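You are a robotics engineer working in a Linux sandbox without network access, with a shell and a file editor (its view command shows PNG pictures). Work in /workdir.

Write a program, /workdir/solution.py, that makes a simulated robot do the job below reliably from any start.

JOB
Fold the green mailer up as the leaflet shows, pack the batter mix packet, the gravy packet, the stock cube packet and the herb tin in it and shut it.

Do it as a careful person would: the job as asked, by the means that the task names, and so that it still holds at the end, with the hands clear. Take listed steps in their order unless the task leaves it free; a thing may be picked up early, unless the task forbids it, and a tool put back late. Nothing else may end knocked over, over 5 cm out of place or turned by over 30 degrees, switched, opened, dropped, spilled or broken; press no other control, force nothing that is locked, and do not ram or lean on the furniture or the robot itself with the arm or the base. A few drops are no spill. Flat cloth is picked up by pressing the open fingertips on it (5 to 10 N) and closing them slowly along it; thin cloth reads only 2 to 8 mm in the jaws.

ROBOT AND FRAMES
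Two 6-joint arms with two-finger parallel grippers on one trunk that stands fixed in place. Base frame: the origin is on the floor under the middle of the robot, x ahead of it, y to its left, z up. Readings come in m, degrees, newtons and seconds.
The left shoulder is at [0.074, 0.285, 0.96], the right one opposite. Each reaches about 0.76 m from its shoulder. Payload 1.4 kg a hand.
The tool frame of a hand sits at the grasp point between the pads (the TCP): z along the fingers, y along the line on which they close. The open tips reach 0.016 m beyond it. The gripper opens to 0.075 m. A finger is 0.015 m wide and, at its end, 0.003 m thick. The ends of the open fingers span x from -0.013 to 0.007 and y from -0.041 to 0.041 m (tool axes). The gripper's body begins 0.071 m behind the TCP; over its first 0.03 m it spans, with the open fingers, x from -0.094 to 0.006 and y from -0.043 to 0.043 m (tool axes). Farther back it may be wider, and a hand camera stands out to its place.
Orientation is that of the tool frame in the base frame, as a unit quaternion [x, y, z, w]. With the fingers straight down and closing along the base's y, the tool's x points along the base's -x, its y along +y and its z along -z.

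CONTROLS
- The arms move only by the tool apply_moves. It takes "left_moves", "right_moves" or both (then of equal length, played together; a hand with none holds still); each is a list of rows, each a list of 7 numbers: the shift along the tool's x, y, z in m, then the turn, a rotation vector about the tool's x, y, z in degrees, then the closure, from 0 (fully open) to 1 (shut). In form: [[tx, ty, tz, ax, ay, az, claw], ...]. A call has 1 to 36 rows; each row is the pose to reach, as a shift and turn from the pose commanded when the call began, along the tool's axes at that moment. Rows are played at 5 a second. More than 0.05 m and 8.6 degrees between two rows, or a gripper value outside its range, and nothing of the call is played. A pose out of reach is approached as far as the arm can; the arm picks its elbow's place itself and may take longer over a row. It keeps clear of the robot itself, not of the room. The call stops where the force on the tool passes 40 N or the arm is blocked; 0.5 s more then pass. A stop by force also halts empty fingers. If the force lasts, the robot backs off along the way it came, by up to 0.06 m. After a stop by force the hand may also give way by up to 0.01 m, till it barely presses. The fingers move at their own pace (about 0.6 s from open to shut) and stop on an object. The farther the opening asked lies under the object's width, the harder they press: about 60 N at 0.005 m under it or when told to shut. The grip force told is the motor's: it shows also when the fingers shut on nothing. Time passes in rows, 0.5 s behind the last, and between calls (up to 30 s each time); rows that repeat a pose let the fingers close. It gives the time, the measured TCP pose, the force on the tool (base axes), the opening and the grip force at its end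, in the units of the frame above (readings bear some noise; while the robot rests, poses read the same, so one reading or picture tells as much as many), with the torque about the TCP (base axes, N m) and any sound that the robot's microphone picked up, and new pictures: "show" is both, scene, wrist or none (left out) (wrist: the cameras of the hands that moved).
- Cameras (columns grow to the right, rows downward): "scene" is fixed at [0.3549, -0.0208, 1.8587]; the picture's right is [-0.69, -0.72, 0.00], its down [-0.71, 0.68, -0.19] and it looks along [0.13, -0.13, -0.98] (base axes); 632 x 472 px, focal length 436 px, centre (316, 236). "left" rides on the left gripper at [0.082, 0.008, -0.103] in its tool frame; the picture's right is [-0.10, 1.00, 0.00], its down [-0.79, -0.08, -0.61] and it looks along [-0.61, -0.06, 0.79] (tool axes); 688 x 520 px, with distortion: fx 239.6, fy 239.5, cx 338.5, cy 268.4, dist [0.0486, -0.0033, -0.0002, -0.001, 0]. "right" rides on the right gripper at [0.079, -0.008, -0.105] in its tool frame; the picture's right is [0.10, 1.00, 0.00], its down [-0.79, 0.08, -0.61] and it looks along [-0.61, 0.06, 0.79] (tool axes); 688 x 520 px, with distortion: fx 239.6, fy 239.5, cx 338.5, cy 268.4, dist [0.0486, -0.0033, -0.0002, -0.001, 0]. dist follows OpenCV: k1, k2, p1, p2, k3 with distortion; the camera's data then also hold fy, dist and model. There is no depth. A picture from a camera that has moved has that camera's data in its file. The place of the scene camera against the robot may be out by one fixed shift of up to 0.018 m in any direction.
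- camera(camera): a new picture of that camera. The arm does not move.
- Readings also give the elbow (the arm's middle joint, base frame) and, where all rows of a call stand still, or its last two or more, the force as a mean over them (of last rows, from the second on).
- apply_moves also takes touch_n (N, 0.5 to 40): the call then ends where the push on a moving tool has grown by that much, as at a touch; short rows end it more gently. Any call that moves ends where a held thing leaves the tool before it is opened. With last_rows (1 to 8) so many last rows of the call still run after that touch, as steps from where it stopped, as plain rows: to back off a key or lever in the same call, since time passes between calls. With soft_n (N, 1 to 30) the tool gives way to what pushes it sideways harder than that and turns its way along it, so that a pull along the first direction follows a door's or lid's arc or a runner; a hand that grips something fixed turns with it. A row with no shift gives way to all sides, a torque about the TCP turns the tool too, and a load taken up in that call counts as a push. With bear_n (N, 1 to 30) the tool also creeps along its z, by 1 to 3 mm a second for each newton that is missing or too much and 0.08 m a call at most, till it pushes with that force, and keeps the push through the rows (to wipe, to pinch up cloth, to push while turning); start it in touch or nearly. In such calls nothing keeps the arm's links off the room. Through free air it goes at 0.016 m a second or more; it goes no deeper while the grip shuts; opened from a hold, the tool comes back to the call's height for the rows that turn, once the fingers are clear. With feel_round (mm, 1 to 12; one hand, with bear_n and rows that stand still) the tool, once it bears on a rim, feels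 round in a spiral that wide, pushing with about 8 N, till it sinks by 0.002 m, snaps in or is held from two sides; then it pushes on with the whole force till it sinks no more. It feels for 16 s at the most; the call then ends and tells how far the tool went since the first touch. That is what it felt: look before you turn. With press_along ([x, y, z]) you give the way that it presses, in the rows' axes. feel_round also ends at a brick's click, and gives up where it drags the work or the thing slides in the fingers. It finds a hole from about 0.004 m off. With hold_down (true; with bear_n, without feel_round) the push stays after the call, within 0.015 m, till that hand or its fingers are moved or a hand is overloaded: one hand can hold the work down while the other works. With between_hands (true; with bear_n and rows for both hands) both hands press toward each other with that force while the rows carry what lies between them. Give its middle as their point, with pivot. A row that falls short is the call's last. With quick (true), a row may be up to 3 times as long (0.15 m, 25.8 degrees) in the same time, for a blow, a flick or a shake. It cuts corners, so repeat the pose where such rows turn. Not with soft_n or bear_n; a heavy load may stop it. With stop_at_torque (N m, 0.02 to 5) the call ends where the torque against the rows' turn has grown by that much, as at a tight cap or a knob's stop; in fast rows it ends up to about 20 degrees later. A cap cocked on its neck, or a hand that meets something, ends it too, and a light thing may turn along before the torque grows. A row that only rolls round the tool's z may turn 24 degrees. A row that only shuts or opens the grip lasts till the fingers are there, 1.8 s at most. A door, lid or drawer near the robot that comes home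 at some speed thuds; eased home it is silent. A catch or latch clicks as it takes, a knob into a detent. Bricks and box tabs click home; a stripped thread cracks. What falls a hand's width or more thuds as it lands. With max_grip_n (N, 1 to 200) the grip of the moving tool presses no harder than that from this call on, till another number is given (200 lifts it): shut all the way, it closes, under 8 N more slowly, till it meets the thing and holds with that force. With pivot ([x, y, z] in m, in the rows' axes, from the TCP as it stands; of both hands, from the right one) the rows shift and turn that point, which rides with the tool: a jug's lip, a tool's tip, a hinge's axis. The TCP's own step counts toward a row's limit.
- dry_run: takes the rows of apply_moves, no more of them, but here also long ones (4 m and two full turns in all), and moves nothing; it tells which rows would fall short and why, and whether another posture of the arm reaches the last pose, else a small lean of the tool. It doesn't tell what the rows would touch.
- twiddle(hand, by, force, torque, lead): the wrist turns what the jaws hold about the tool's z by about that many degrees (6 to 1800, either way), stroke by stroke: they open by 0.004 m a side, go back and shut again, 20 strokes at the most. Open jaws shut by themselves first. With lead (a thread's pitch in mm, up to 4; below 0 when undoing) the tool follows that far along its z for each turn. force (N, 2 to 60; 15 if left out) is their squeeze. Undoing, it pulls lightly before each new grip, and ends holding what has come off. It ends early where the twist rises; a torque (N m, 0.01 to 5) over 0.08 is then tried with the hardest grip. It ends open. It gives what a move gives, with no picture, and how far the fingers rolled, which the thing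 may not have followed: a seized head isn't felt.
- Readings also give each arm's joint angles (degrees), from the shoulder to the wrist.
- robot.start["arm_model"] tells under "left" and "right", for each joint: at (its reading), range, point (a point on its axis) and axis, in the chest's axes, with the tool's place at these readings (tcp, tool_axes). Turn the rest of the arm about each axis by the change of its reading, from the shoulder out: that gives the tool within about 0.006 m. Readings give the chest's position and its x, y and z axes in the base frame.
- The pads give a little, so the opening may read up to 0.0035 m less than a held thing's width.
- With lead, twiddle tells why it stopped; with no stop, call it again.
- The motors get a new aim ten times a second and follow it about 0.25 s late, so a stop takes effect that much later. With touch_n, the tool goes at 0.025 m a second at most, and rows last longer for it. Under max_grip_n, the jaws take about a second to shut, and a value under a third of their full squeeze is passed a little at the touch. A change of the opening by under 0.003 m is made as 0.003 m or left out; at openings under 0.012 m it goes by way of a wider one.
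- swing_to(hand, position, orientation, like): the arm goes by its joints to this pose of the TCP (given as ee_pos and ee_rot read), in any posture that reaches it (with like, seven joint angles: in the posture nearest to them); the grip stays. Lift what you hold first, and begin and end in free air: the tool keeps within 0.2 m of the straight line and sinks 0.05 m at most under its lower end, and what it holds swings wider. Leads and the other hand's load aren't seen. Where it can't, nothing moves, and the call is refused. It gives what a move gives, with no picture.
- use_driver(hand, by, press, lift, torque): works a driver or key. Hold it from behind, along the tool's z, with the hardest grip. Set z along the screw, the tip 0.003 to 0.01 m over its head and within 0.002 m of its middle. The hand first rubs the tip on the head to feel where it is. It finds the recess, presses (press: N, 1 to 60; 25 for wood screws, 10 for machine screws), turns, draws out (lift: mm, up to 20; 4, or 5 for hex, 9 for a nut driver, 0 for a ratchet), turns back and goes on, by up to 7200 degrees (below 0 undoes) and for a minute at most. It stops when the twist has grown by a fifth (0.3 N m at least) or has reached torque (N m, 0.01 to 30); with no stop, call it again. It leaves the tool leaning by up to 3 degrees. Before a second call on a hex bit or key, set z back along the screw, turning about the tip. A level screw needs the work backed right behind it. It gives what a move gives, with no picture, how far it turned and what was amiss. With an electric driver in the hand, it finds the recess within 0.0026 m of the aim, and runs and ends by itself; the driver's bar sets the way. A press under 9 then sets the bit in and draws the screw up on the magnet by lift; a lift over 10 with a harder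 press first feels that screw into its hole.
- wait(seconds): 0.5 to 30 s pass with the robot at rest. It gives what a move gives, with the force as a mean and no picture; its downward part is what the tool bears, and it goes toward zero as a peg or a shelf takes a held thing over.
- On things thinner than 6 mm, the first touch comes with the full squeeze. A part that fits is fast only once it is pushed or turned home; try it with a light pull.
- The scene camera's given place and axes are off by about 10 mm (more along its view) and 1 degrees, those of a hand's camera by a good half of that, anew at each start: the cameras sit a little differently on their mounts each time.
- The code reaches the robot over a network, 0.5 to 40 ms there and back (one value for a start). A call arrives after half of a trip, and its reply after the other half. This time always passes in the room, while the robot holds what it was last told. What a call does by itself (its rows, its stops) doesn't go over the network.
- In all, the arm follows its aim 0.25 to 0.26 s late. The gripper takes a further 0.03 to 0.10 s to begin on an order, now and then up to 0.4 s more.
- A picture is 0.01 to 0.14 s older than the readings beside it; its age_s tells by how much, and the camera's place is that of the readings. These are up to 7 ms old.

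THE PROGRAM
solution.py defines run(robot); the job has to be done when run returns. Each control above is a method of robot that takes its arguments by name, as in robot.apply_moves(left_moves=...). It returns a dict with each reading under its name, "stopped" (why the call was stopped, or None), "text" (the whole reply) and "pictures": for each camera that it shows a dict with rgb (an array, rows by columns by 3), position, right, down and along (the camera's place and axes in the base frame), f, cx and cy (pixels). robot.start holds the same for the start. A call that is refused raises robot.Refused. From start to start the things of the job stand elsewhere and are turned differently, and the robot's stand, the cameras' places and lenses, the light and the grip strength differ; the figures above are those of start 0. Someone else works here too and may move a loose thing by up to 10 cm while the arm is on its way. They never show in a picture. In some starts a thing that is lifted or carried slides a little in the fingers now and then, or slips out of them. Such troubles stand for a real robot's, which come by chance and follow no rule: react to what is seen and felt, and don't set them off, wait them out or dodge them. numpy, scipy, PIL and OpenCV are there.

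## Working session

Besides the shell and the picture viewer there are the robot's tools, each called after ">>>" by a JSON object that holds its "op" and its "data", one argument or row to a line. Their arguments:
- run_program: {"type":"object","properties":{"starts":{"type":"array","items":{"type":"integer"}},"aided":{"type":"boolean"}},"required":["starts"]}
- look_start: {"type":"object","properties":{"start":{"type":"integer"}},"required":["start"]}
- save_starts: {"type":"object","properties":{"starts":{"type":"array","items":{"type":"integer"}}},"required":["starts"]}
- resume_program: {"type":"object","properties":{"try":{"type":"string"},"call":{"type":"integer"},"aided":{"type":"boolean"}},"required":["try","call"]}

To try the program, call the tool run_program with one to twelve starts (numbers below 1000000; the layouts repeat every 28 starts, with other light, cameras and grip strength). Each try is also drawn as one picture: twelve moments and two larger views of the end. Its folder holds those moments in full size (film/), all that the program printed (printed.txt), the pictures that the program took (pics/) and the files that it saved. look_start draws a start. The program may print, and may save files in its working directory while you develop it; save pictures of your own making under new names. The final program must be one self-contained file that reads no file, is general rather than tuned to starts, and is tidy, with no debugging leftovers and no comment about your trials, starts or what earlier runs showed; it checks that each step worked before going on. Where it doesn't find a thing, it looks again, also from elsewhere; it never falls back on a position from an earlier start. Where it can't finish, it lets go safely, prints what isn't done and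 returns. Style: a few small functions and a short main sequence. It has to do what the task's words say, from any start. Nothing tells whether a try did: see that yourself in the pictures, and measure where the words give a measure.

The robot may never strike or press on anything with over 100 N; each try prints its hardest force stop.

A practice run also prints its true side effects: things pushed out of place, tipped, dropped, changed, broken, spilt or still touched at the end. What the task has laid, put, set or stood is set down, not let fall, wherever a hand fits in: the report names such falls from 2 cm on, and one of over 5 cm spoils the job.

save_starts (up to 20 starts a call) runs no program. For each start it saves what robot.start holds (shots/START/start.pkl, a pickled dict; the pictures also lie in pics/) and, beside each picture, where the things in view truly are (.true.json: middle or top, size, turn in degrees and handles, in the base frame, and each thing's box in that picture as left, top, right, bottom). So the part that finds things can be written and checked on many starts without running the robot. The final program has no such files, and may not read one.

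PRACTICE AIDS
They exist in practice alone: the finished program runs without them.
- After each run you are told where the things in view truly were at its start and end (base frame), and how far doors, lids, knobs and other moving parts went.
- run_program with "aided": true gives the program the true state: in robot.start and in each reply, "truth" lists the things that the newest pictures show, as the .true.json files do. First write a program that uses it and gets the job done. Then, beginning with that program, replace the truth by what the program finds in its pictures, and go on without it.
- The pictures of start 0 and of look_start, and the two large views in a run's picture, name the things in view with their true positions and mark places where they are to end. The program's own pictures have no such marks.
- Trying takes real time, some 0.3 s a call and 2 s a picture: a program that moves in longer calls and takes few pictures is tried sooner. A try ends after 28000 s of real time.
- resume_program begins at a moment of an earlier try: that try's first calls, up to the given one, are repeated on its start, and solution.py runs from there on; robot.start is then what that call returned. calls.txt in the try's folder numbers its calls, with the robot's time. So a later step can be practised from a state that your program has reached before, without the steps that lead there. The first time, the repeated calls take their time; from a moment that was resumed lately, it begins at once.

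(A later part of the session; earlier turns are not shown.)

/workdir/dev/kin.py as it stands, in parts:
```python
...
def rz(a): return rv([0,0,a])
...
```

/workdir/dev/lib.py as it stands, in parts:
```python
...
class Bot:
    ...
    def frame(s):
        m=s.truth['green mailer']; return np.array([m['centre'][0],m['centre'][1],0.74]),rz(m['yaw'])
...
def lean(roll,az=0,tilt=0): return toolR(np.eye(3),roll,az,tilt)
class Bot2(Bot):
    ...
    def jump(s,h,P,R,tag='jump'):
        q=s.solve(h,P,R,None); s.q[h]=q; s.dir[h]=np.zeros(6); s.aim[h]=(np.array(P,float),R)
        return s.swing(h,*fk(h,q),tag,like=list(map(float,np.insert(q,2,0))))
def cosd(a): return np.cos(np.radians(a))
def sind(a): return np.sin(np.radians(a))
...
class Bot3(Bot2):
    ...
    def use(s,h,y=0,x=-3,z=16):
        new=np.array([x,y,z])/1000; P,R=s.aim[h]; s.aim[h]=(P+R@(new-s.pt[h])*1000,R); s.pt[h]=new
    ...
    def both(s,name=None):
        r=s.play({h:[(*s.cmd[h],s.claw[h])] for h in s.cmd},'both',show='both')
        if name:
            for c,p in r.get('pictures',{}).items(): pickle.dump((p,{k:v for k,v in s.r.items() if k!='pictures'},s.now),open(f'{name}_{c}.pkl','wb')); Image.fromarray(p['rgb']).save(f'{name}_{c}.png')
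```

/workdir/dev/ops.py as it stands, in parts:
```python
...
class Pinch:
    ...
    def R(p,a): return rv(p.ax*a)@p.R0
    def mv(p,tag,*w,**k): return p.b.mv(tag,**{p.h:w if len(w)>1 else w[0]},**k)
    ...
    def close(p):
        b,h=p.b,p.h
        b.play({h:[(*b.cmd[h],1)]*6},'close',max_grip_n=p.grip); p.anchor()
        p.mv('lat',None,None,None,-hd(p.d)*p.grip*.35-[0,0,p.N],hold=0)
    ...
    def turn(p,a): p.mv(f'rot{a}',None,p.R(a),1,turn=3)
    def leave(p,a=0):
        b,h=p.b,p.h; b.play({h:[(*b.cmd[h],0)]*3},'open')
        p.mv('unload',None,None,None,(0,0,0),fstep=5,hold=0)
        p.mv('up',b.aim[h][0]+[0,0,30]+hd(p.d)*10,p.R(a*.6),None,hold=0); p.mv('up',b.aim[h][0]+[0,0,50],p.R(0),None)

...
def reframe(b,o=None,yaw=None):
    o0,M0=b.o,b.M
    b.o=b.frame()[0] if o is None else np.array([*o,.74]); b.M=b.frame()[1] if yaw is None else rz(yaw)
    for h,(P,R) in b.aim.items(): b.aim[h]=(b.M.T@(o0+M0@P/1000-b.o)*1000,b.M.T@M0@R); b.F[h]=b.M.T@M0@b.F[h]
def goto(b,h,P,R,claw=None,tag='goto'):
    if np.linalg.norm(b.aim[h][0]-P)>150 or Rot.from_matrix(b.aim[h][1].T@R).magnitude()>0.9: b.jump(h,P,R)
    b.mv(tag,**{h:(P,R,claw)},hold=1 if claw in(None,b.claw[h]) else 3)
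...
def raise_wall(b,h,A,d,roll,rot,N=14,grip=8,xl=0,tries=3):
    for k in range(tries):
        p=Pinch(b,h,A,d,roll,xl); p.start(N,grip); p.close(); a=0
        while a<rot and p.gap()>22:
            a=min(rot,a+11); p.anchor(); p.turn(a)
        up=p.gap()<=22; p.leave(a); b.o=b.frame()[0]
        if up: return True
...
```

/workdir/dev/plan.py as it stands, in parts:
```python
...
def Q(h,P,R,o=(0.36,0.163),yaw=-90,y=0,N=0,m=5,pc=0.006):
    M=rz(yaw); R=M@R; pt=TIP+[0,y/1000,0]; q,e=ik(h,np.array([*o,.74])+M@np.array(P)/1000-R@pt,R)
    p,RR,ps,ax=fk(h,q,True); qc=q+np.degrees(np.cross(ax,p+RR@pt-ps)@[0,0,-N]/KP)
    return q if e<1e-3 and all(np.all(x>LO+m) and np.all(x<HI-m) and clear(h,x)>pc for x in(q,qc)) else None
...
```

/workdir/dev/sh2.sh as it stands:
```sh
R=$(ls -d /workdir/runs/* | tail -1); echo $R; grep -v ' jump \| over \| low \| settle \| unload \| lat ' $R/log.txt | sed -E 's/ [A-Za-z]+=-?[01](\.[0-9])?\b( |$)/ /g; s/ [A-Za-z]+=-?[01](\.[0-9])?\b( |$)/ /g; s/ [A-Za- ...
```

```bash
cd /workdir; cat dev/plan.py dev/kin.py dev/col.py dev/mock.py; python3 -c "
import pickle
L=pickle.load(open('dev/layouts.pkl','rb')); print(type(L)); print(L[0] if not isinstance(L,dict) else list(L.items())[0])"
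```

```text
import os,sys; os.makedirs('/tmp/mock',exist_ok=True); os.chdir('/tmp/mock'); sys.path.insert(0,'/workdir/dev')
from lib import *
from boxm import clearance
POSES=((.355,.12),(.36,.163),(.355,.25),(.415,.12),(.415,.25))
def Q(h,P,R,o=(0.36,0.163),yaw=-90,y=0,N=0,m=5,pc=0.006):
    M=rz(yaw); R=M@R; pt=TIP+[0,y/1000,0]; q,e=ik(h,np.array([*o,.74])+M@np.array(P)/1000-R@pt,R)
    p,RR,ps,ax=fk(h,q,True); qc=q+np.degrees(np.cross(ax,p+RR@pt-ps)@[0,0,-N]/KP)
    return q if e<1e-3 and all(np.all(x>LO+m) and np.all(x<HI-m) and clear(h,x)>pc for x in(q,qc)) else None
def ok(h,P,R,**k): return ''.join('-' if Q(h,P,R,o=o,**k) is None else 'x' for o in POSES)
from boxm import place,card_dist,cloud,CL
def onp(n,x,y,off,ang):
    "point of panel n at flat (x,y), off mm toward its inner face"
    R,t=place(ang)[n]; return R@np.array([x,y,off])+t
def clr(tip,R,ang,g=0,y=0,skip=12,free=()):
    if g not in CL: CL[g]=cloud(g)
    P,r,part=CL[g]; W=np.array(tip)+(P-[-3,y,16])@R.T; D=card_dist(W,r,ang); D['table']=W[:,2]-r
    fing=(part==0)&(P[:,2]<16-skip); body=part==1
    return min([(D[k][body].min(),k+'/b') for k in D]+[(D[k][fing].min(),k) for k in D if k not in free])
def orients(rolls=range(0,360,30),tilts=(15,30,45),azs=range(0,360,30)):
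    return [(r,0,0) for r in rolls]+[(r,a,t) for r in rolls for t in tilts for a in azs]
def scan(h,samples,O,N=0,free=(),need=3,skip=12):
    "samples: (P,angles[,g,y]); returns [(clearance,name,orientation,q per pose per sample)]"
    out=[]
    for o in O:
        R=lean(*o); c=(999,''); 
        if Q(h,samples[0][0],R,N=N) is None: continue
        for s in samples:
            c=min(c,clr(s[0],R,s[1],*s[2:],free=free,skip=skip))
            if c[0]<need: break
        if c[0]<need: continue
        qs=[]
        for p in POSES:
            qs.append([Q(h,s[0],R,o=p,N=N,y=s[3] if len(s)>3 else 0) for s in (samples[0],samples[len(samples)//2],samples[-1])])
            if any(q is None for q in qs[-1]): break
        else: out.append((round(c[0]),c[1],o,qs))
    return sorted(out,key=lambda x:-x[0])
def pgap(ql,qr,cl=1,cr=1): return round(1000*min(gap(a,b,cl,cr) for A,Bq in zip(ql,qr) for a,b in zip(A,Bq) if a is not None and b is not None))
def top(L,n=12): print(len(L),' '.join(f'{c}{k}{o}'.replace(' ','') for c,k,o,_ in L[:n]))
def slerp(Ra,Rb,f): return Ra@rv(f*Rot.from_matrix(Ra.T@Rb).as_rotvec(degrees=True))
def clr2(s,R,own,allow=12):
    "own panel may be met by the finger: counts with a bonus"
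    tip,ang=s[:2]; g=s[2] if len(s)>2 else 0; y=s[3] if len(s)>3 else 0
    if g not in CL: CL[g]=cloud(g)
    P,r,part=CL[g]; W=np.array(tip)+(P-[-3,y,16])@R.T; D=card_dist(W,r,ang); D['table']=W[:,2]-r
    fing=(part==0)&(P[:,2]<4); body=part==1
    return min([(D[k][body].min(),k+'/b') for k in D]+[(D[k][fing].min()+(allow if k in own else 0),k) for k in D])
def one(h,s,R,own,need,N=0):
    y=s[3] if len(s)>3 else 0
    if Q(h,s[0],R,N=N,y=y) is None: return None
    c=clr2(s,R,own)
    if c[0]<need: return None
    qs=[]
    for p in POSES:
        qs.append(Q(h,s[0],R,o=p,N=N,y=y))
        if qs[-1] is None: return None
    return c,qs
def scan2(h,S,O,own,need=12,maxturn=110,most=250):
    ends=[[(o,r) for o in O for r in [one(h,s,lean(*o),own,need)] if r] for s in(S[0],S[-1])]
    print('ends',len(ends[0]),len(ends[1]))
    pairs=[]
    for a,ra in ends[0]:
        for b,rb in ends[1]:
            t=np.degrees(Rot.from_matrix(lean(*a).T@lean(*b)).magnitude())
            if t<=maxturn: pairs.append((t/8-min(ra[0][0],rb[0][0],20),t,a,b,ra,rb))
    pairs.sort(key=lambda x:x[0]); out=[]
    for _,t,a,b,ra,rb in pairs[:most]:
        rs=[ra]
        for i in range(1,len(S)-1):
            rs.append(one(h,S[i],slerp(lean(*a),lean(*b),i/(len(S)-1)),own,need))
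            if rs[-1] is None: break
        else:
            rs.append(rb); c=min(r[0] for r in rs); out.append((round(c[0]),c[1],(a,b,round(t)),list(zip(*[r[1] for r in rs]))))
    return sorted(out,key=lambda x:-x[0]+x[2][2]/20)
from boxm import poly_dist,PAN
def dense(W,step=4,turn=4):
    out=[]
    for (P0,R0),(P1,R1) in zip(W,W[1:]):
        P0,P1=np.array(P0,float),np.array(P1,float)
        n=int(1+max(np.linalg.norm(P1-P0)/step,np.degrees(Rot.from_matrix(R0.T@R1).magnitude())/turn))
        out+=[(P0+k/n*(P1-P0),slerp(R0,R1,k/n)) for k in range(n)]
    return out+[(np.array(W[-1][0],float),W[-1][1])]
def fine(g):
    P=[]
    for z in np.arange(16,-60,-2.):
        x0=np.interp(z,[-71,-54,-16,16],[-70,-58,-30,-8]); x1=np.interp(z,[-54,-16,16],[6,5,2]); th=np.interp(z,[-54,-16,16],[21,6,1.5])
        for x in np.linspace(x0,x1,int((x1-x0)/3)+2):
            for s in(1,-1): P+=[(x,s*(g/2+th),z)]+([(x,s*(g/2+th*f),z) for f in(0,.33,.66)] if x in(x0,x1) else [])
    return np.array(P)
FINE=fine(0)
def pdist(n,W,ang):
    R,t=place(ang)[n]; L=(W-t)@R; m=np.abs(L[:,2])<12
    return np.hypot(poly_dist(PAN[n][3],L[m,:2]),L[m,2]).min()-1.5 if m.any() else 9
def sweep(h,W,ang,n,off=(0,0,0),full=True):
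    "pushes panel n quasi-statically; returns E along the way, least clearance, IK"
    ang=dict(ang); ang.setdefault(n,0); Es=[]; c=(99,''); D=dense(W,2,2); bad=set()
    for i,(P,R) in enumerate(D):
        X=P+off+(FINE-[-3,0,16])@R.T
        while pdist(n,X,ang)<0.3 and ang[n]<180: ang[n]+=1
        Es.append(ang[n])
        if full and (i%6==0 or i==len(D)-1):
            k=clr(P+off,R,ang,free=(n,),skip=0); c=min(c,(round(k[0]),k[1],i*100//len(D)))
            if i%12==0 or i==len(D)-1: bad|={(j,i*10//len(D)) for j,p in enumerate(POSES) if Q(h,P,R,o=p) is None}
    return [Es[int(f*(len(Es)-1))] for f in np.linspace(0,1,9)],int(np.diff(Es).max()),c,sorted(bad)
import numpy as np
from scipy.spatial.transform import Rotation as Rot
np.set_printoptions(precision=4,suppress=True,linewidth=200)
def rv(v): return Rot.from_rotvec(np.radians(v)).as_matrix()
def rx(a): return rv([a,0,0])
def ry(a): return rv([0,a,0])
def rz(a): return rv([0,0,a])
DOWN=np.diag([-1.,1,-1])
LO=np.array([-148,-88,2,-88,2,-118.]); HI=np.array([173,118,175,88,178,118.])
Q0=np.array([0,0,90,90,90,0.])
def chain(hand):
    s=1 if hand=='left' else -1
    P=np.array([[.06,.3*s,-.0409],[.08,.3*s,0],[.08,.3*s,.264],[.325,.3*s,.324],[.3645,.3*s,.25],[.325,.3*s,.2147]])+[0,0,.96]
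    A=np.array([[0,0,-s],[0,1,0],[0,1,0],[0,1,0],[s,0,0],[0,0,s]],float)
    return P,A,np.array([.281,.3*s,.0837+.96])
def rod(a,t):
    K=np.array([[0,-a[2],a[1]],[a[2],0,-a[0]],[-a[1],a[0],0]]); return np.eye(3)+np.sin(t)*K+(1-np.cos(t))*K@K
def fk(hand,q,full=False):
    P,A,tcp=chain(hand); R=np.eye(3); t=np.zeros(3); ps=[];ax=[]
    for i in range(6):
        ps.append(R@P[i]+t); ax.append(R@A[i])
        Ri=rod(A[i],np.radians(q[i]-Q0[i])); t=t+R@(P[i]-Ri@P[i]); R=R@Ri
    p=R@tcp+t
    if full: return p,R@DOWN,np.array(ps),np.array(ax)
    return p,R@DOWN
def jac(hand,q):
    p,R,ps,ax=fk(hand,q,True)
    return np.r_[np.cross(ax,p-ps).T,ax.T]
def ik(hand,p,R,q=None):
    s=1 if hand=='left' else -1
    if q is None:
        az=np.degrees(np.arctan2(p[1]-.3*s,p[0]-.06)); q=np.array([-s*az,40,90,40,90,0.])
    q=np.array(q,float)
    for it in range(60):
        pp,RR,ps,ax=fk(hand,q,True)
        e=np.r_[p-pp,0.2*Rot.from_matrix(R@RR.T).as_rotvec()]
        if np.linalg.norm(e)<1e-5: break
        J=np.r_[np.cross(ax,pp-ps).T,0.2*ax.T]
        d=np.degrees(J.T@np.linalg.solve(J@J.T+1e-4*np.eye(6),e)); d*=min(1,20/np.abs(d).max())
        q=np.clip(q+d,LO,HI)
    return q,np.linalg.norm(e)
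def q6(r,h): return np.delete(np.array(r[h+'_joint angles']),2)
def grav(h,q):
    p,R,ps,ax=fk(h,q,True)
    ms=[(1.2,(ps[1]+ps[2])/2,2),(1.0,(ps[2]+ps[3])/2,3),(0.45,ps[4],4),(0.4,ps[5],5),(0.6,p+R@[-0.04,0,-0.11],6)]
    return np.array([sum(m*9.81*np.cross(c-ps[i],[0,0,-1])@ax[i] for m,c,l in ms if l>i) for i in range(6)])
import pickle
from kin import *
CAP,XC=pickle.load(open('/workdir/dev/caps.pkl','rb'))
def frames(h,q):
    P,A,tcp=chain(h); R=np.eye(3); t=np.zeros(3); out=[]
    for i in range(6):
        Ri=rod(A[i],np.radians(q[i]-Q0[i])); t=t+R@(P[i]-Ri@P[i]); R=R@Ri; out.append((R,R@P[i]+t))
    out[5]=(R@DOWN,R@tcp+t); return out
def segs(h,q,c):
    Fr=frames(h,q); A=[];B=[];r=[]
    for k,(l,_,_,_,f) in enumerate(CAP):
        a,b,rr=XC[7*k:7*k+3],XC[7*k+3:7*k+6],XC[7*k+6]; R,t=Fr[l]
        for s in ((1,-1) if f else (1 if h=='left' else -1,)):
            m=np.array([1,s,1]); o=np.array([0,f*s*0.0375*(1-c),0]); A.append(t+R@(a*m+o)); B.append(t+R@(b*m+o)); r.append(rr)
    return np.array(A),np.array(B),np.array(r)
def segdist(a,b,c,d):
    u=(b-a)[:,None]; v=(d-c)[None]; w=a[:,None]-c[None]
    A=(u*u).sum(-1)+1e-12;Bq=(u*v).sum(-1);C=(v*v).sum(-1)+1e-12;Dq=(u*w).sum(-1);E=(v*w).sum(-1)
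    s=np.clip((Bq*E-C*Dq)/(A*C-Bq*Bq+1e-14),0,1); t=np.clip((Bq*s+E)/C,0,1); s=np.clip((Bq*t-Dq)/A,0,1)
    return np.linalg.norm(w+s[...,None]*u-t[...,None]*v,axis=-1)
def gap(ql,qr,cl=1,cr=1):
    a,b,r=segs('left',ql,cl); c,d,r2=segs('right',qr,cr); return (segdist(a,b,c,d)-r[:,None]-r2).min()
"""offline kinematic check of solution.py: python3 dev/mock.py START"""
import sys,os,pickle,json,runpy,numpy as np
sys.path.insert(0,'/workdir/dev')
from kin import *
class Mock:
    class Refused(Exception): pass
    def __init__(s,st):
        s.start=pickle.load(open(f'/workdir/shots/{st}/start.pkl','rb'))
        s.truth=json.load(open(f'/workdir/shots/{st}/pics/000_scene.true.json'))['things']; s.start['truth']=s.truth
        if len(sys.argv)>2:
            s.start.update(pickle.load(open(sys.argv[2],'rb'))); s.truth=s.start['truth']
        s.q={h:q6(s.start,h) for h in('left','right')}; s.P={h:fk(h,s.q[h]) for h in s.q}; s.c={h:0 for h in s.q}; s.t=0; s.n=0
    def reply(s):
        r=dict(s.start); r['clock']=s.t
        for h in s.q:
            p,R=fk(h,s.q[h]); r[h+'_ee_pos']=list(p); r[h+'_ee_rot']=list(Rot.from_matrix(R).as_quat()); r[h+'_joint angles']=list(np.insert(s.q[h],2,0)); r[h+'_finger_gap']=0.075*(1-s.c[h])
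        return r
    def apply_moves(s,**kw):
        s.n+=1
        for h in s.q:
            rows=kw.get(h+'_moves')
            if rows is None: continue
            assert 1<=len(rows)<=36
            p0,R0=s.P[h]; worst=0
            for row in rows:
                p,R=p0+R0@np.array(row[:3]),R0@rv(row[3:6])
                if np.linalg.norm(p-s.P[h][0])>0.05*(3 if kw.get('quick') else 1) or Rot.from_matrix(R.T@s.P[h][1]).magnitude()>np.radians(8.6*(3 if kw.get('quick') else 1)): print('ROW TOO LONG',s.n,h)
                assert 0<=row[6]<=1
                s.q[h],e=ik(h,p,R,s.q[h]); s.P[h]=(p,R); s.c[h]=row[6]
                if e>worst: worst=e; wq=s.q[h]
            if worst>0.001: print('short',s.n,h,round(worst,4),wq.round())
        s.t+=0.5+0.2*len(rows or kw.get('left_moves')); return s.reply()
    def swing_to(s,hand,position,orientation,like=None):
        s.n+=1; s.P[hand]=(np.array(position),Rot.from_quat(orientation).as_matrix()); s.q[hand],e=ik(hand,*s.P[hand],None if like is None else np.delete(like,2))
        if e>0.001: print('swing short',s.n,hand,round(e,4),s.q[hand].round())
        return s.reply()
    def wait(s,seconds): s.n+=1; return s.reply()
    def camera(s,camera): s.n+=1; return {'pictures':{camera:s.start['pictures'][camera]},'truth':s.truth}
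os.makedirs('/tmp/mock',exist_ok=True); os.chdir('/tmp/mock')
if os.path.exists('log.txt'): os.remove('log.txt')
m=Mock(int(sys.argv[1])); runpy.run_path('/workdir/solution.py')['run'](m); print('mock done',m.n,'calls',round(m.t),'s')
<class 'dict'>
(0, {'m': (0.436, 0.118, -87.0), 'tray': (0.48, -0.32, 44), 'items': {'batter mix packet': (0.554, -0.396, -133.0), 'gravy packet': (0.502, -0.343, -138.0), 'stock cube packet': (0.45, -0.29, -134.0), 'herb tin': (0.399, -0.238, -139.0)}})
```

```bash
cd /workdir; cat > /tmp/fscan.py <<'E'
import sys; sys.path.insert(0,'/workdir/dev')
from plan import *
import pickle
L=pickle.load(open('/workdir/dev/layouts.pkl','rb'))
def hd(a): return np.array([cosd(a),sind(a),0])
for k,v in L.items():
    x,y,yaw=v['m']; out=[]
    for h in('left','right'):
        for roll in(0,180):
            good=[]
            for X in(-80,-40,40,80):
                for xl in(-24,-12,0,12,24):
                    d=-90; s=1 if abs((roll+90-d+180)%360-180)<1 else -1
                    ax=np.cross(hd(d),[0,0,1]); R0=rv(hd(d)*xl)@lean(roll)
                    if all(Q(h,(X,-61,2),rv(ax*a)@R0,o=(x,y),yaw=yaw,y=-s*37.5,N=16) is not None for a in(-3,20,44)): good.append((X,xl))
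            out.append(len(good))
    print(k,v['m'],out)
E
python3 /tmp/fscan.py
```

```text
0 (0.436, 0.118, -87.0) [2, 4, 0, 0]
1 (0.416, 0.127, -109.0) [0, 0, 0, 3]
2 (0.401, 0.178, -127.0) [5, 3, 0, 1]
3 (0.414, 0.246, -85.0) [8, 10, 0, 0]
4 (0.298, 0.075, -42.0) [3, 0, 0, 0]
5 (0.449, 0.132, -125.0) [0, 0, 0, 3]
6 (0.395, 0.168, -118.0) [4, 4, 0, 3]
7 (0.451, 0.272, -142.0) [0, 8, 0, 0]
8 (0.302, 0.13, -79.0) [0, 0, 0, 0]
9 (0.304, 0.133, -74.0) [0, 0, 0, 0]
10 (0.368, 0.188, -89.0) [15, 11, 0, 1]
11 (0.302, 0.125, -92.0) [0, 0, 0, 0]
12 (0.46, 0.295, -121.0) [5, 5, 0, 0]
13 (0.454, 0.107, -37.0) [10, 0, 0, 0]
14 (0.293, 0.234, -116.0) [0, 1, 0, 0]
15 (0.352, 0.235, -93.0) [8, 7, 0, 1]
16 (0.331, 0.18, -143.0) [0, 5, 0, 0]
17 (0.301, 0.131, -76.0) [0, 0, 0, 0]
18 (0.372, 0.208, -85.0) [16, 8, 0, 0]
19 (0.291, 0.134, -63.0) [0, 0, 0, 0]
20 (0.34, 0.195, -93.0) [4, 3, 0, 0]
21 (0.414, 0.092, -101.0) [0, 1, 0, 3]
22 (0.424, 0.2, -27.0) [12, 0, 0, 0]
23 (0.483, 0.165, -150.0) [0, 5, 0, 0]
24 (0.407, 0.207, -109.0) [4, 3, 0, 2]
25 (0.461, 0.276, -84.0) [0, 0, 0, 0]
26 (0.388, 0.104, -56.0) [8, 0, 0, 0]
27 (0.372, 0.143, -79.0) [10, 0, 0, 0]
```

```bash
cd /workdir; cat >> dev/ops.py <<'E'
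def pinch2(b,h,E,d,roll,rot,N=16,grip=9,xl=0,over=5,leave=True):
    "E: point of the free edge"
    p=Pinch(b,h,np.array(E)-hd(d)[:2]*75,d,roll,xl); E=np.array([*E,0.]); u=hd(d); b.use(h,p.s*37.5); p.N,p.grip=N,grip
    if np.linalg.norm(b.aim[h][0][:2]-E[:2])>30 or Rot.from_matrix(b.aim[h][1].T@p.R0).magnitude()>0.9: b.jump(h,E+u*10+[0,0,90],p.R(-9))
    p.mv('over',E+u*10+[0,0,18],p.R(-9),0,hold=2); p.mv('down',(E+u*10,None,None),(None,None,None,(0,0,-3)),step=6,track=2,cap=1)
    p.mv('sweep',E-u*over,None,None,step=4,track=2,cap=2)
    p.mv('level',None,p.R(-2),None,turn=4,keep=True)
    b.use(h,-p.s*20); p.mv('press',None,None,None,(0,0,-N),fstep=4)
    p.A=E-u*(75+over)+[0,0,2]; p.close()
    for a in np.linspace(0,rot,4)[1:]: p.turn(a)
    if leave: p.leave(rot); b.o=b.frame()[0]
    return p
E
cat > solution.py <<'E'
import sys,time; sys.path.insert(0,'/workdir/dev')
from ops import *
@guard
def run(robot):
    b=Bot3(robot,'/workdir/runs/035_start21/st/44.pkl'); h='left'; reframe(b)
    b.mv(left=(None,None,0),hold=2); b.jump('right',(560,-60,220),lean(90))
    pinch2(b,h,(243,0),0,90,52,xl=15)
E
python3 dev/mock.py 21 /workdir/runs/035_start21/st/r44.pkl; grep -A1 '!\|EXC' /tmp/mock/log.txt
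```

```text
mock done 4 calls 3 s
EXC ValueError('setting an array element with a sequence. The requested array has an inhomogeneous shape after 1 dimensions. The detected shape was (3,) + inhomogeneous part.') [('run', 7), ('pinch2', 167), ('mv', 8)]
```

>>> {"op": "resume_program", "data": {
  "try": "035_start21",
  "call": 44,
  "aided": true
}}

```text
start 21: the program ran to its end; ended at 82 s after 4 calls; force stops 0; side effects: none; picture: runs/059_start21/film.png
truly, at the start (base frame, m): green mailer middle [0.414, 0.092, 0.741], turned -101.0 degrees; batter mix packet middle [0.533, -0.244, 0.755], turned -33.0 degrees; green mailer inside top [0.418, 0.091, 0.743], turned -101.0 degrees; gravy packet middle [0.489, -0.304, 0.754], turned -38.0 degrees; stock cube packet middle [0.445, -0.363, 0.753], turned -34.0 degrees; herb tin middle [0.401, -0.423, 0.754], turned -39.0 degrees; green mailer right front ear middle [0.291, -0.021, 0.741], turned to -0.0 degrees (shut 90.0, open 0.0); green mailer front wall middle [0.317, 0.112, 0.741], turned to 0.0 degrees (shut 90.0, open 0.0); green mailer right outer wall middle [0.386, -0.046, 0.741], turned to 0.0 degrees (shut 90.0, open 0.0); green mailer right wall top middle [0.378, -0.081, 0.741], turned to 0.0 degrees (shut 90.0, open 0.0); green mailer right inner wall middle [0.371, -0.116, 0.741], turned to 0.0 degrees (shut 90.0, open 0.0); green mailer right back ear middle [0.483, -0.06, 0.741], turned to 0.0 degrees (shut 90.0, open 0.0); small steel tray middle [0.469, -0.331, 0.746], turned -36.0 degrees; green mailer left front ear middle [0.345, 0.243, 0.741], turned to -0.0 degrees (shut 90.0, open 0.0); green mailer back wall middle [0.511, 0.072, 0.741], turned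 to -0.0 degrees (shut 90.0, open 0.0); green mailer left outer wall middle [0.442, 0.23, 0.741], turned to 0.0 degrees (shut 90.0, open 0.0)
truly, at the end (base frame, m): green mailer middle [0.36, 0.163, 0.742], turned -90.0 degrees; batter mix packet middle [0.533, -0.244, 0.755], turned -33.0 degrees; green mailer inside top [0.364, 0.163, 0.743], turned -90.0 degrees; gravy packet middle [0.489, -0.304, 0.754], turned -38.0 degrees; stock cube packet middle [0.445, -0.363, 0.753], turned -34.0 degrees; herb tin middle [0.401, -0.423, 0.754], turned -39.0 degrees; green mailer right inner wall middle [0.358, -0.049, 0.742], turned to 0.0 degrees (shut 90.0, open 0.0); green mailer right wall top middle [0.358, -0.014, 0.742], turned to 0.0 degrees (shut 90.0, open 0.0); green mailer right outer wall middle [0.358, 0.022, 0.742], turned to 0.3 degrees (shut 90.0, open 0.0); green mailer right front ear middle [0.261, 0.029, 0.742], turned to 0.2 degrees (shut 90.0, open 0.0); green mailer right back ear middle [0.456, 0.028, 0.742], turned to 0.3 degrees (shut 90.0, open 0.0); green mailer right lid wing middle [0.556, 0.04, 0.742], turned to 0.3 degrees (shut 90.0, open 0.0); green mailer front wall middle [0.261, 0.164, 0.742], turned to 0.1 degrees (shut 90.0, open 0.0); green mailer back wall middle [0.459, 0.162, 0.742], turned to -0.0 degrees (shut 90.0, open 0.0); small steel tray middle [0.469, -0.331, 0.746], turned -36.0 degrees; green mailer lid middle [0.556, 0.162, 0.742], turned to 0.0 degrees (shut 90.0, open 0.0)
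truly, parts that move: green mailer right front ear turns from 90 (shut) to 0 (open) degrees: -0 at the start, -0 to 0.2 on the way, 0.2 at the end; green mailer front wall turns from 90 (shut) to 0 (open) degrees: 0 at the start, 0 to 0.1 on the way, 0.1 at the end; green mailer right outer wall turns from 90 (shut) to 0 (open) degrees: 0 at the start, 0 to 0.3 on the way, 0.3 at the end; green mailer right wall top turns from 90 (shut) to 0 (open) degrees: 0 at the start, 0 to 0 on the way, 0 at the end; green mailer right inner wall turns from 90 (shut) to 0 (open) degrees: 0 at the start, 0 to 0 on the way, 0 at the end; green mailer right back ear turns from 90 (shut) to 0 (open) degrees: 0 at the start, 0 to 0.3 on the way, 0.3 at the end; green mailer left front ear turns from 90 (shut) to 0 (open) degrees: -0 at the start, -0 to -0 on the way, 0 at the end; green mailer back wall turns from 90 (shut) to 0 (open) degrees: -0 at the start, -0 to -0 on the way, -0 at the end
```

```bash
cd /workdir; bash dev/sh2.sh 40 | sed 's/LO=[^ ]* //; s/LT=[^ ]* //; s/LI=[^ ]* //; s/R[WFB]e\?=0.[0-9] //g'
```

```text
/workdir/runs/059_start21
#45  | l(-180 -0.5 112.4) e(0 0 -1) F(0 0 -1) g75 | M(0 0 2 y-0 t0)  
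EXC ValueError('setting an array element with a sequence. The requested array has an inhomogeneous shape after 1 dimensions. The detected shape was (3,) + inhomogeneous part.') [('run', 7), ('pinch2', 167), ('mv', 8)]
```

```bash
cd /workdir; python3 - <<'E'
s=open('dev/ops.py').read()
s=s.replace("p.mv('down',(E+u*10,None,None),(None,None,None,(0,0,-3)),step=6,track=2,cap=1)","p.mv('down',[(E+u*10,None,None),(None,None,None,(0,0,-3))],step=6,track=2,cap=1)")
open('dev/ops.py','w').write(s)
E
python3 dev/mock.py 21 /workdir/runs/035_start21/st/r44.pkl; grep -A1 '!\|EXC' /tmp/mock/log.txt
```

```text
mock done 21 calls 25 s
```

>>> {"op": "resume_program", "data": {
  "try": "035_start21",
  "call": 44,
  "aided": true
}}

```text
start 21: the program ran to its end; ended at 110 s after 21 calls; force stops 0; side effects: none; picture: runs/060_start21/film.png
truly, at the start (base frame, m): green mailer middle [0.414, 0.092, 0.741], turned -101.0 degrees; batter mix packet middle [0.533, -0.244, 0.755], turned -33.0 degrees; green mailer inside top [0.418, 0.091, 0.743], turned -101.0 degrees; gravy packet middle [0.489, -0.304, 0.754], turned -38.0 degrees; stock cube packet middle [0.445, -0.363, 0.753], turned -34.0 degrees; herb tin middle [0.401, -0.423, 0.754], turned -39.0 degrees; green mailer right front ear middle [0.291, -0.021, 0.741], turned to -0.0 degrees (shut 90.0, open 0.0); green mailer front wall middle [0.317, 0.112, 0.741], turned to 0.0 degrees (shut 90.0, open 0.0); green mailer right outer wall middle [0.386, -0.046, 0.741], turned to 0.0 degrees (shut 90.0, open 0.0); green mailer right wall top middle [0.378, -0.081, 0.741], turned to 0.0 degrees (shut 90.0, open 0.0); green mailer right inner wall middle [0.371, -0.116, 0.741],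 turned to 0.0 degrees (shut 90.0, open 0.0); green mailer right back ear middle [0.483, -0.06, 0.741], turned to 0.0 degrees (shut 90.0, open 0.0); small steel tray middle [0.469, -0.331, 0.746], turned -36.0 degrees; green mailer left front ear middle [0.345, 0.243, 0.741], turned to -0.0 degrees (shut 90.0, open 0.0); green mailer back wall middle [0.511, 0.072, 0.741], turned to -0.0 degrees (shut 90.0, open 0.0); green mailer left outer wall middle [0.442, 0.23, 0.741], turned to 0.0 degrees (shut 90.0, open 0.0)
truly, at the end (base frame, m): green mailer middle [0.364, 0.17, 0.742], turned -90.0 degrees; batter mix packet middle [0.533, -0.244, 0.755], turned -33.0 degrees; green mailer inside top [0.368, 0.17, 0.743], turned -90.0 degrees; gravy packet middle [0.489, -0.304, 0.754], turned -38.0 degrees; stock cube packet middle [0.445, -0.363, 0.753], turned -34.0 degrees; herb tin middle [0.401, -0.423, 0.754], turned -39.0 degrees; green mailer right inner wall middle [0.365, -0.04, 0.753], turned to 22.1 degrees (shut 90.0, open 0.0); green mailer right wall top middle [0.365, -0.007, 0.742], turned to -0.8 degrees (shut 90.0, open 0.0); green mailer right outer wall middle [0.365, 0.029, 0.742], turned to 0.1 degrees (shut 90.0, open 0.0); green mailer right front ear middle [0.267, 0.034, 0.742], turned to 0.2 degrees (shut 90.0, open 0.0); green mailer right back ear middle [0.463, 0.035, 0.742], turned to 0.3 degrees (shut 90.0, open 0.0); green mailer front wall middle [0.265, 0.169, 0.742], turned to 0.1 degrees (shut 90.0, open 0.0); green mailer right lid wing middle [0.563, 0.049, 0.742], turned to 0.3 degrees (shut 90.0, open 0.0); green mailer back wall middle [0.463, 0.17, 0.742], turned to -0.0 degrees (shut 90.0, open 0.0); small steel tray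 middle [0.469, -0.331, 0.746], turned -36.0 degrees; green mailer lid middle [0.561, 0.171, 0.742], turned to -0.0 degrees (shut 90.0, open 0.0)
truly, parts that move: green mailer right front ear turns from 90 (shut) to 0 (open) degrees: -0 at the start, -0 to 0.2 on the way, 0.2 at the end; green mailer front wall turns from 90 (shut) to 0 (open) degrees: 0 at the start, 0 to 0.1 on the way, 0.1 at the end; green mailer right outer wall turns from 90 (shut) to 0 (open) degrees: 0 at the start, 0 to 0.3 on the way, 0.1 at the end; green mailer right wall top turns from 90 (shut) to 0 (open) degrees: 0 at the start, -0.8 to 0.5 on the way, -0.8 at the end; green mailer right inner wall turns from 90 (shut) to 0 (open) degrees: 0 at the start, 0 to 56 on the way, 22.1 at the end; green mailer right back ear turns from 90 (shut) to 0 (open) degrees: 0 at the start, 0 to 0.3 on the way, 0.3 at the end; green mailer left front ear turns from 90 (shut) to 0 (open) degrees: -0 at the start, -0 to -0 on the way, 0 at the end; green mailer back wall turns from 90 (shut) to 0 (open) degrees: -0 at the start, -0 to -0 on the way, -0 at the end
```

```bash
cd /workdir; bash dev/sh2.sh 40 | sed 's/LO=[^ ]* //; s/LT=[^ ]* //; s/LI=[^ ]* //; s/R[WFB]e\?=0.[0-9] //g'
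```

```text
/workdir/runs/060_start21
#45  | l(-180 -1.3 112.9) e(0 -1 0) F(0 0 -1) g75 | M(0 0 2 y-0 t0)  
#51 down | l(255 -4.4 5.7) e(2 -4 6) F(-1 -3 10) g75 | M(0 0 2 y-0 t0)  
#54 sweep | l(253 -2.8 6.0) e(15 -3 6) F(5 -3 8) g75 | M(0 0 2 y-0 t0)  
#55 level | l(239 2.9 6.5) e(1 3 7) F(6 0 10) g75 | M(-11 4 2 y-0 t0)  
#56 press | l(183 -0.6 7.5) e(2 -1 5) F(2 0 16) g75 | M(-11 4 2 y-0 t0)  
#57 close | l(179 -0.6 7.3) e(-2 -1 5) F(1 0 17) g61 | M(-9 4 2 y-0 t0)  
#59 rot17.333333333333332 | l(163 -1.0 7.5) e(0 -1 6) F(3 0 18) g59 | M(-9 4 2 y-0 t0) RI=19.1  
#60 rot34.666666666666664 | l(161 -3.4 7.1) e(-2 -3 5) F(2 -1 19) g58 | M(-9 4 2 y-0 t0) RI=36.5  
#61 rot52.0 | l(161 -4.3 6.6) e(-2 -4 5) F(-3 -3 25) g58 | M(-9 4 2 y-0 t0) RI=56  
#62 open | l(166 -4.1 11.3) e(3 -4 9) F(-3 -2 24) g72 | M(-9 4 2 y-0 t0) RI=22.1  
#64 up | l(178 0.9 32.6) e(5 1 1) F(0 0 -2) g74 | M(-7 4 2 y-0 t0) RI=22.1  
#65 up | l(173 -1.2 80.5) e(0 -1 -1) F(-3 -2 0) g74 | M(-7 4 2 y-0 t0) RI=22.1  
```

```bash
cd /workdir; cat >> dev/ops.py <<'E'
def natural(b,h,P,roll=0,t0=0):
    p=b.o+b.M@np.array(P)/1000; d=p[:2]-[.06,.3 if h=='left' else -.3]; az=np.degrees(np.arctan2(d[1],d[0]))
    return b.M.T@lean(az+roll,az,max(t0,np.interp(np.hypot(*d),[.42,.62],[0,42])))
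def slide(b,o,yaw=-90,sy=1):
    C={'left':np.array([-1,sy,0]),'right':np.array([1,-sy,0])}
    at=lambda h,e,z:C[h]*[166+e,64+e,0]+[0,0,z]
    for h in C: b.use(h,0); goto(b,h,at(h,28,100),natural(b,h,at(h,28,0)),1)
    b.mv('over',**{h:(at(h,28,15),None,None) for h in C})
    b.mv('down',step=6,track=2,cap=1,**{h:[(at(h,28,0),None,None),(None,None,None,(0,0,-2))] for h in C})
    b.mv('in',step=5,track=2,cap=2,**{h:(at(h,0,0),None,None) for h in C})
    d=b.M.T@(np.array([*o,.74])-b.o)*1000; turn=yaw-np.degrees(np.arctan2(b.M[1,0],b.M[0,0]))
    T=lambda P,f:d*f+rz(turn*f)@P
    b.mv('slide',step=8,track=2,cap=2,**{h:[(T(at(h,0,0),f),natural(b,h,T(at(h,0,0),f)),None) for f in np.linspace(0,1,5)[1:]] for h in C})
    b.mv('out',step=8,**{h:[(T(at(h,10,2),1),None,None,(0,0,0)),(T(at(h,15,20),1),None,None)] for h in C})
    b.mv('up',**{h:(T(at(h,15,110),1),None,None) for h in C})
E
cat > solution.py <<'E'
import sys,time; sys.path.insert(0,'/workdir/dev')
from ops import *
@guard
def run(robot):
    b=Bot3(robot); b.M=rz(-101.3); h='left'
    slide(b,(.375,.19),sy=1); b.both('s0'); reframe(b)
    b.mv(left=(None,None,0),hold=2); b.jump('right',(420,-60,220),lean(90))
    raise_wall(b,h,(-40,-61),-90,0,44,16,11,12); b.both('s1')
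E
python3 dev/mock.py 21; grep -A1 '!\|EXC' /tmp/mock/log.txt | cut -c1-150 | head -20; cat runs/040_start21/solution.py; cut -c1-170 runs/040_start21/log.txt | grep -v "over\|low\|settle\| up" | sed 's/LO=[^ ]* //; s/LT=[^ ]* //; s/LI=[^ ]* //; s/R[WFBOTI]e\?=[^ ]* //g' | tail -32
```

```text
mock done 43 calls 41 s
import sys; sys.path.insert(0,'/workdir/dev')
from ops import *
@guard
def run(robot):
    b=Bot3(robot,'/workdir/runs/036_start21/st/91.pkl'); h='left'
    b.both()
    raise_wall(b,h,(-40,-61),-90,0,44,N=16,grip=11,xl=12)
    b.use(h,0); b.mv(left=((-60,-20,160),None,0)); b.both('s0')
    back_wall(b); b.both('s1')
#118 rot22 | l(-37 -44.2 3.2) e(3 17 1) r(3 0 0) F(1 -4 19) g7 | M(0 -1 1 y0 t0) F=108.4  
#119 open | l(-38 -74.3 15.6) e(2 -13 14) r(-4 -1 1) F(1 -5 30) g73 | M(-0 1 2 y0 t0) F=52  
#120 unload | l(-39 -76.4 16.7) e(1 -15 15) r(-5 -1 1) F(1 0 15) g74 | M(-0 1 2 y0 t0) F=52  
#123  | l(-61 -21.1 158.6) e(-1 -1 -1) r(0 0 0) F(0 -2 0) g75 | M(0 0 2 y0 t0) F=52 LW=22.4  
#124 both | l(-61 -22.7 158.2) e(-1 -3 -2) r(-1 0 0) F(1 -2 -1) g75 | r(556 -60.0 218.6) e(-4 0 -1) r(0 0 -1) F(-1 -2 -1) g75 | M(0 0 2 y0 t0) F=52 LW=22.4 LI=62.
#125 jump | l(-174 161.5 91.6) e(-9 -8 -8) r(0 4 0) F(0 -3 0) g75 | M(0 0 2 y0 t0) F=52 LW=22.4  
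#126 goto | l(-169 165.6 101.5) e(-4 -4 1) r(0 1 1) F(1 -2 0) g75 | M(0 0 2 y0 t0) F=52 LW=22.4  
#127 jump | r(70 -29.8 112.0) e(0 -5 9) r(-1 0 -1) F(0 1 0) g75 | M(0 0 2 y0 t0) F=52 LW=22.4  
#128 goto | r(65 -26.5 114.7) e(-5 -1 12) r(0 1 0) F(0 -1 0) g0 | M(0 0 2 y0 t0) F=52 LW=22.4  
#130 hold | r(73 -33.9 0.8) e(3 -9 -2) r(-1 -1 0) F(1 -5 23) g0 | M(0 0 1 y0 t0) F=52 LW=22.4  
#131  | l(-171 170.2 15.4) e(-6 0 -5) r(0 1 1) F(1 0 1) g75 | M(0 0 1 y0 t0) F=52 LW=22.4  
#134 down | l(-160 177.6 4.2) e(0 3 0) r(0 0 0) F(1 -1 1) g75 | M(0 0 1 y0 t0) F=52 LW=22.4  
#138 under | l(-111 211.2 2.9) e(-3 -1 -1) r(-1 0 0) F(0 -2 1) g75 | M(0 0 1 y0 t0) F=52 LW=24.5  
#150 arc | l(-104 110.8 143.6) e(1 0 3) r(0 -1 0) F(-4 3 -2) g75 | M(1 3 2 y-1 t0) F=52 B=69.7 Lid=7.8 LW=38.2  
#151 back | l(-105 202.8 47.9) e(0 -2 0) r(0 0 0) F(0 1 2) g75 | M(1 3 1 y-1 t0) F=52 Lid=0.5 LW=23.6  
#152 out | l(-185 184.2 65.8) e(0 0 -2) r(0 0 1) F(3 -2 1) g75 | M(1 3 1 y-1 t0) F=52 B=27.4 LW=23.6  
#153 pre | l(-184 182.5 31.6) e(1 0 0) r(0 0 0) F(1 -2 2) g48 | M(1 3 1 y-1 t0) F=52 B=27.4 LW=23.6  
#157 in | l(-82 187.1 31.3) e(-4 4 -1) r(1 1 1) F(-3 3 -1) g0 | M(3 7 1 y-3 t0) F=51.9 B=25.4 LW=47.3  
#161 arc65 | l(-79 122.9 111.8) e(-1 6 0) r(1 1 -1) F(-2 3 -3) g0 | M(4 10 3 y-5 t1) F=51.9 B=74.3 Lid=4.2 LW=28.7  
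#165 arc118 | l(-72 24.7 124.9) e(6 15 16) r(3 -3 1) F(-3 8 7) g0 | M(3 8 1 y-3 t0) F=51.8 B=120.2 Lid=-5.7 LW=25.1  
#166 back | l(-80 144.5 95.1) e(-2 1 0) r(0 0 0) F(0 0 0) g0 | M(3 8 1 y-3 t0) F=51.8 B=69.4 Lid=2.2 LW=25.4  
#167 release | r(88 -23.0 74.6) e(-2 2 2) r(0 0 0) F(-1 0 0) g0 | M(6 2 2 y-1 t0) F=51.8 B=65.8 Lid=1.8 LW=25.6  
#168 jump | r(167 -23.4 85.4) e(9 2 -18) r(3 -2 4) F(-1 0 -2) g0 | M(6 2 2 y-1 t0) B=65.6 Lid=1.8 Tuck=-1.3 LW=25.6  
#169 goto | r(164 -28.4 87.6) e(6 -3 -15) r(-1 -2 0) F(0 0 -1) g0 | M(7 1 1 y-1 t0) B=65.5 Lid=1.8 Tuck=-1.3 LW=25.6  
#171 hold | r(163 -28.1 0.3) e(5 -3 -3) r(-1 -1 0) F(1 1 24) g0 | M(7 1 2 y-1 t0) B=65.3 Lid=1.8 Tuck=-1.3 LW=25.7  
#174 arc90 | l(-76 66.0 123.0) e(2 -1 0) r(1 0 0) F(-1 3 -1) g0 | M(7 1 4 y-1 t1) B=96 Lid=1.8 LW=25.2  
#177 arc125 | l(-78 -3.6 103.3) e(0 -1 2) r(0 0 0) F(-1 2 0) g0 | M(6 -2 2 y0 t0) Lid=3.8 LW=25.2  
#180 arc160 | l(-74 -46.1 49.2) e(4 0 5) r(0 -1 1) F(-4 2 8) g0 | M(6 -2 2 y0 t0) Lid=36.2 LW=22.5 LFe=-1.4  
#181 back | l(-80 104.6 113.3) e(-2 -3 -2) r(0 0 0) F(1 -3 0) g0 | M(6 -2 2 y0 t0) B=78.2 Lid=15.8 Tuck=-1.2 LW=22.5 LBe=-1.2  
#182 out | l(-192 108.0 129.0) e(-4 0 -7) r(0 0 0) F(0 0 -1) g0 | M(6 -2 2 y0 t0) F=40 LW=22.5 LBe=-1.2  
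#183 release | r(159 -24.0 91.9) e(1 1 -1) r(0 1 0) F(0 0 0) g0 | M(6 -2 2 y0 t0) LW=22.5 LBe=-1.2  
#184 both | l(-198 109.8 129.0) e(-10 2 -7) r(0 0 0) F(0 0 -1) g0 | r(154 -23.4 91.6) e(-4 2 -1) r(-1 0 0) F(-1 0 -1) g0 | M(0 0 2 y0 t0) LW=22.5 LBe=-1.2
```

>>> {"op": "run_program", "data": {
  "starts": [21],
  "aided": true
}}

```text
start 21: the program ran to its end; ended at 57 s after 44 calls; force stops 0; side effects: none; picture: runs/061_start21/film.png
truly, at the start (base frame, m): green mailer middle [0.414, 0.092, 0.741], turned -101.0 degrees; batter mix packet middle [0.533, -0.244, 0.755], turned -33.0 degrees; green mailer inside top [0.418, 0.091, 0.743], turned -101.0 degrees; gravy packet middle [0.489, -0.304, 0.754], turned -38.0 degrees; stock cube packet middle [0.445, -0.363, 0.753], turned -34.0 degrees; herb tin middle [0.401, -0.423, 0.754], turned -39.0 degrees; green mailer right front ear middle [0.291, -0.021, 0.741], turned to -0.0 degrees (shut 90.0, open 0.0); green mailer front wall middle [0.317, 0.112, 0.741], turned to 0.0 degrees (shut 90.0, open 0.0); green mailer right outer wall middle [0.386, -0.046, 0.741], turned to 0.0 degrees (shut 90.0, open 0.0); green mailer right wall top middle [0.378, -0.081, 0.741], turned to 0.0 degrees (shut 90.0, open 0.0); green mailer right inner wall middle [0.371, -0.116, 0.741], turned to 0.0 degrees (shut 90.0, open 0.0); green mailer right back ear middle [0.483, -0.06, 0.741], turned to 0.0 degrees (shut 90.0, open 0.0); small steel tray middle [0.469, -0.331, 0.746], turned -36.0 degrees; green mailer left front ear middle [0.345, 0.243, 0.741], turned to -0.0 degrees (shut 90.0, open 0.0); green mailer back wall middle [0.511, 0.072, 0.741], turned to -0.0 degrees (shut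 90.0, open 0.0); green mailer left outer wall middle [0.442, 0.23, 0.741], turned to 0.0 degrees (shut 90.0, open 0.0)
truly, at the end (base frame, m): green mailer middle [0.37, 0.183, 0.742], turned -90.0 degrees; batter mix packet middle [0.533, -0.244, 0.755], turned -33.0 degrees; green mailer inside top [0.374, 0.183, 0.743], turned -90.0 degrees; gravy packet middle [0.489, -0.304, 0.754], turned -38.0 degrees; stock cube packet middle [0.445, -0.363, 0.753], turned -34.0 degrees; herb tin middle [0.401, -0.423, 0.754], turned -39.0 degrees; green mailer front wall middle [0.272, 0.182, 0.742], turned to 0.0 degrees (shut 90.0, open 0.0); green mailer left front ear middle [0.272, 0.317, 0.742], turned to 0.0 degrees (shut 90.0, open 0.0); green mailer left outer wall middle [0.37, 0.324, 0.742], turned to 0.0 degrees (shut 90.0, open 0.0); green mailer left wall top middle [0.37, 0.36, 0.742], turned to 0.0 degrees (shut 90.0, open 0.0); green mailer right front ear middle [0.273, 0.048, 0.742], turned to 0.0 degrees (shut 90.0, open 0.0); green mailer left inner wall middle [0.37, 0.395, 0.742], turned to 0.0 degrees (shut 90.0, open 0.0); green mailer back wall middle [0.47, 0.183, 0.742], turned to -0.0 degrees (shut 90.0, open 0.0); green mailer right outer wall middle [0.371, 0.042, 0.742], turned to 0.0 degrees (shut 90.0, open 0.0); green mailer left back ear middle [0.468, 0.318, 0.742], turned to 0.0 degrees (shut 90.0, open 0.0); green mailer right wall top middle [0.371, 0.006, 0.742], turned to 0.0 degrees (shut 90.0, open 0.0)
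truly, parts that move: green mailer right front ear turns from 90 (shut) to 0 (open) degrees: -0 at the start, -0 to -0 on the way, 0 at the end; green mailer front wall turns from 90 (shut) to 0 (open) degrees: 0 at the start, 0 to 0 on the way, 0 at the end; green mailer right outer wall turns from 90 (shut) to 0 (open) degrees: 0 at the start, 0 to 0 on the way, 0 at the end; green mailer right wall top turns from 90 (shut) to 0 (open) degrees: 0 at the start, 0 to 0 on the way, 0 at the end; green mailer right inner wall turns from 90 (shut) to 0 (open) degrees: 0 at the start, 0 to 0 on the way, -0 at the end; green mailer right back ear turns from 90 (shut) to 0 (open) degrees: 0 at the start, 0 to 0 on the way, 0 at the end; green mailer left front ear turns from 90 (shut) to 0 (open) degrees: -0 at the start, -0 to -0 on the way, 0 at the end; green mailer back wall turns from 90 (shut) to 0 (open) degrees: -0 at the start, -0 to -0 on the way, -0 at the end
```

```bash
cd /workdir; bash dev/sh2.sh 70 | grep -v "over\|low\|settle\| up" | sed -E 's/ [A-Za-z]+=-?0\.[0-9]//g'
```

```text
/workdir/runs/061_start21
#2 goto | l(-196 87.2 105.5) e(-2 -5 5) F(1 -2 -1) g0 | M(0 0 1 y0 t0)   
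#4 goto | r(191 -93.3 106.0) e(-3 -1 6) F(0 0 0) g0 | M(0 0 1 y0 t0)   
#8 down | l(-196 92.0 1.5) e(-2 0 2) F(0 -2 5) g0 | r(193 -92.2 -0.1) e(-1 0 0) F(-2 0 6) g0 | M(0 0 1 y0 t0)   
#13 in | l(-170 73.9 2.9) e(-4 10 3) F(-5 5 3) g0 | r(177 -69.9 0.3) e(11 -6 0) F(3 -4 4) g0 | M(1 0 2 y0 t0)   
#24 slide | l(-264 -23.1 2.3) e(0 4 2) F(-1 3 6) g0 | r(102 -97.6 1.3) e(15 -10 1) F(8 -1 3) g0 | M(-81 -60 2 y11 t0)   
#25 out | l(-277 -17.3 17.4) e(4 -2 -3) F(0 -1 -1) g0 | r(105 -99.3 18.4) e(0 0 -2) F(-3 1 0) g0 | M(-81 -60 2 y11 t0)   
#27 both | l(-278 -15.5 110.1) e(4 0 0) F(0 0 -1) g0 | r(105 -99.9 108.7) e(1 0 -1) F(0 0 -1) g0 | M(-81 -60 2 y11 t0)   
#28  | l(-185 82.6 110.0) e(3 0 0) F(0 1 0) g75 | M(0 0 2 y-0 t0)   
#34 down | l(-41 -63.0 6.8) e(-1 -2 4) F(0 -4 11) g75 | M(0 0 2 y-0 t0)   
#35 press | l(-42 -83.0 3.4) e(-2 -5 1) F(-1 -5 27) g75 | M(0 0 2 y-0 t0)   
#36 close | l(-43 -82.3 3.5) e(-3 -4 1) F(0 -7 30) g74 | M(0 0 2 y-0 t0)   
#38 rot11 | l(-41 -50.1 5.3) e(-1 11 3) F(0 -5 24) g47 | M(0 0 2 y-0 t0)   
#39 rot22 | l(-40 -47.1 3.2) e(0 14 1) F(0 -3 21) g16 | M(-0 -1 2 y-0 t0)   
#40 open | l(-40 -72.4 13.7) e(0 -11 12) F(0 -5 30) g73 | M(-0 -1 2 y-0 t0)   
#44 both | l(-40 -68.7 83.3) e(0 2 1) F(0 1 0) g75 | r(421 -53.0 220.5) e(1 7 1) F(0 1 2) g0 | M(0 0 2 y-0 t0)   
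```

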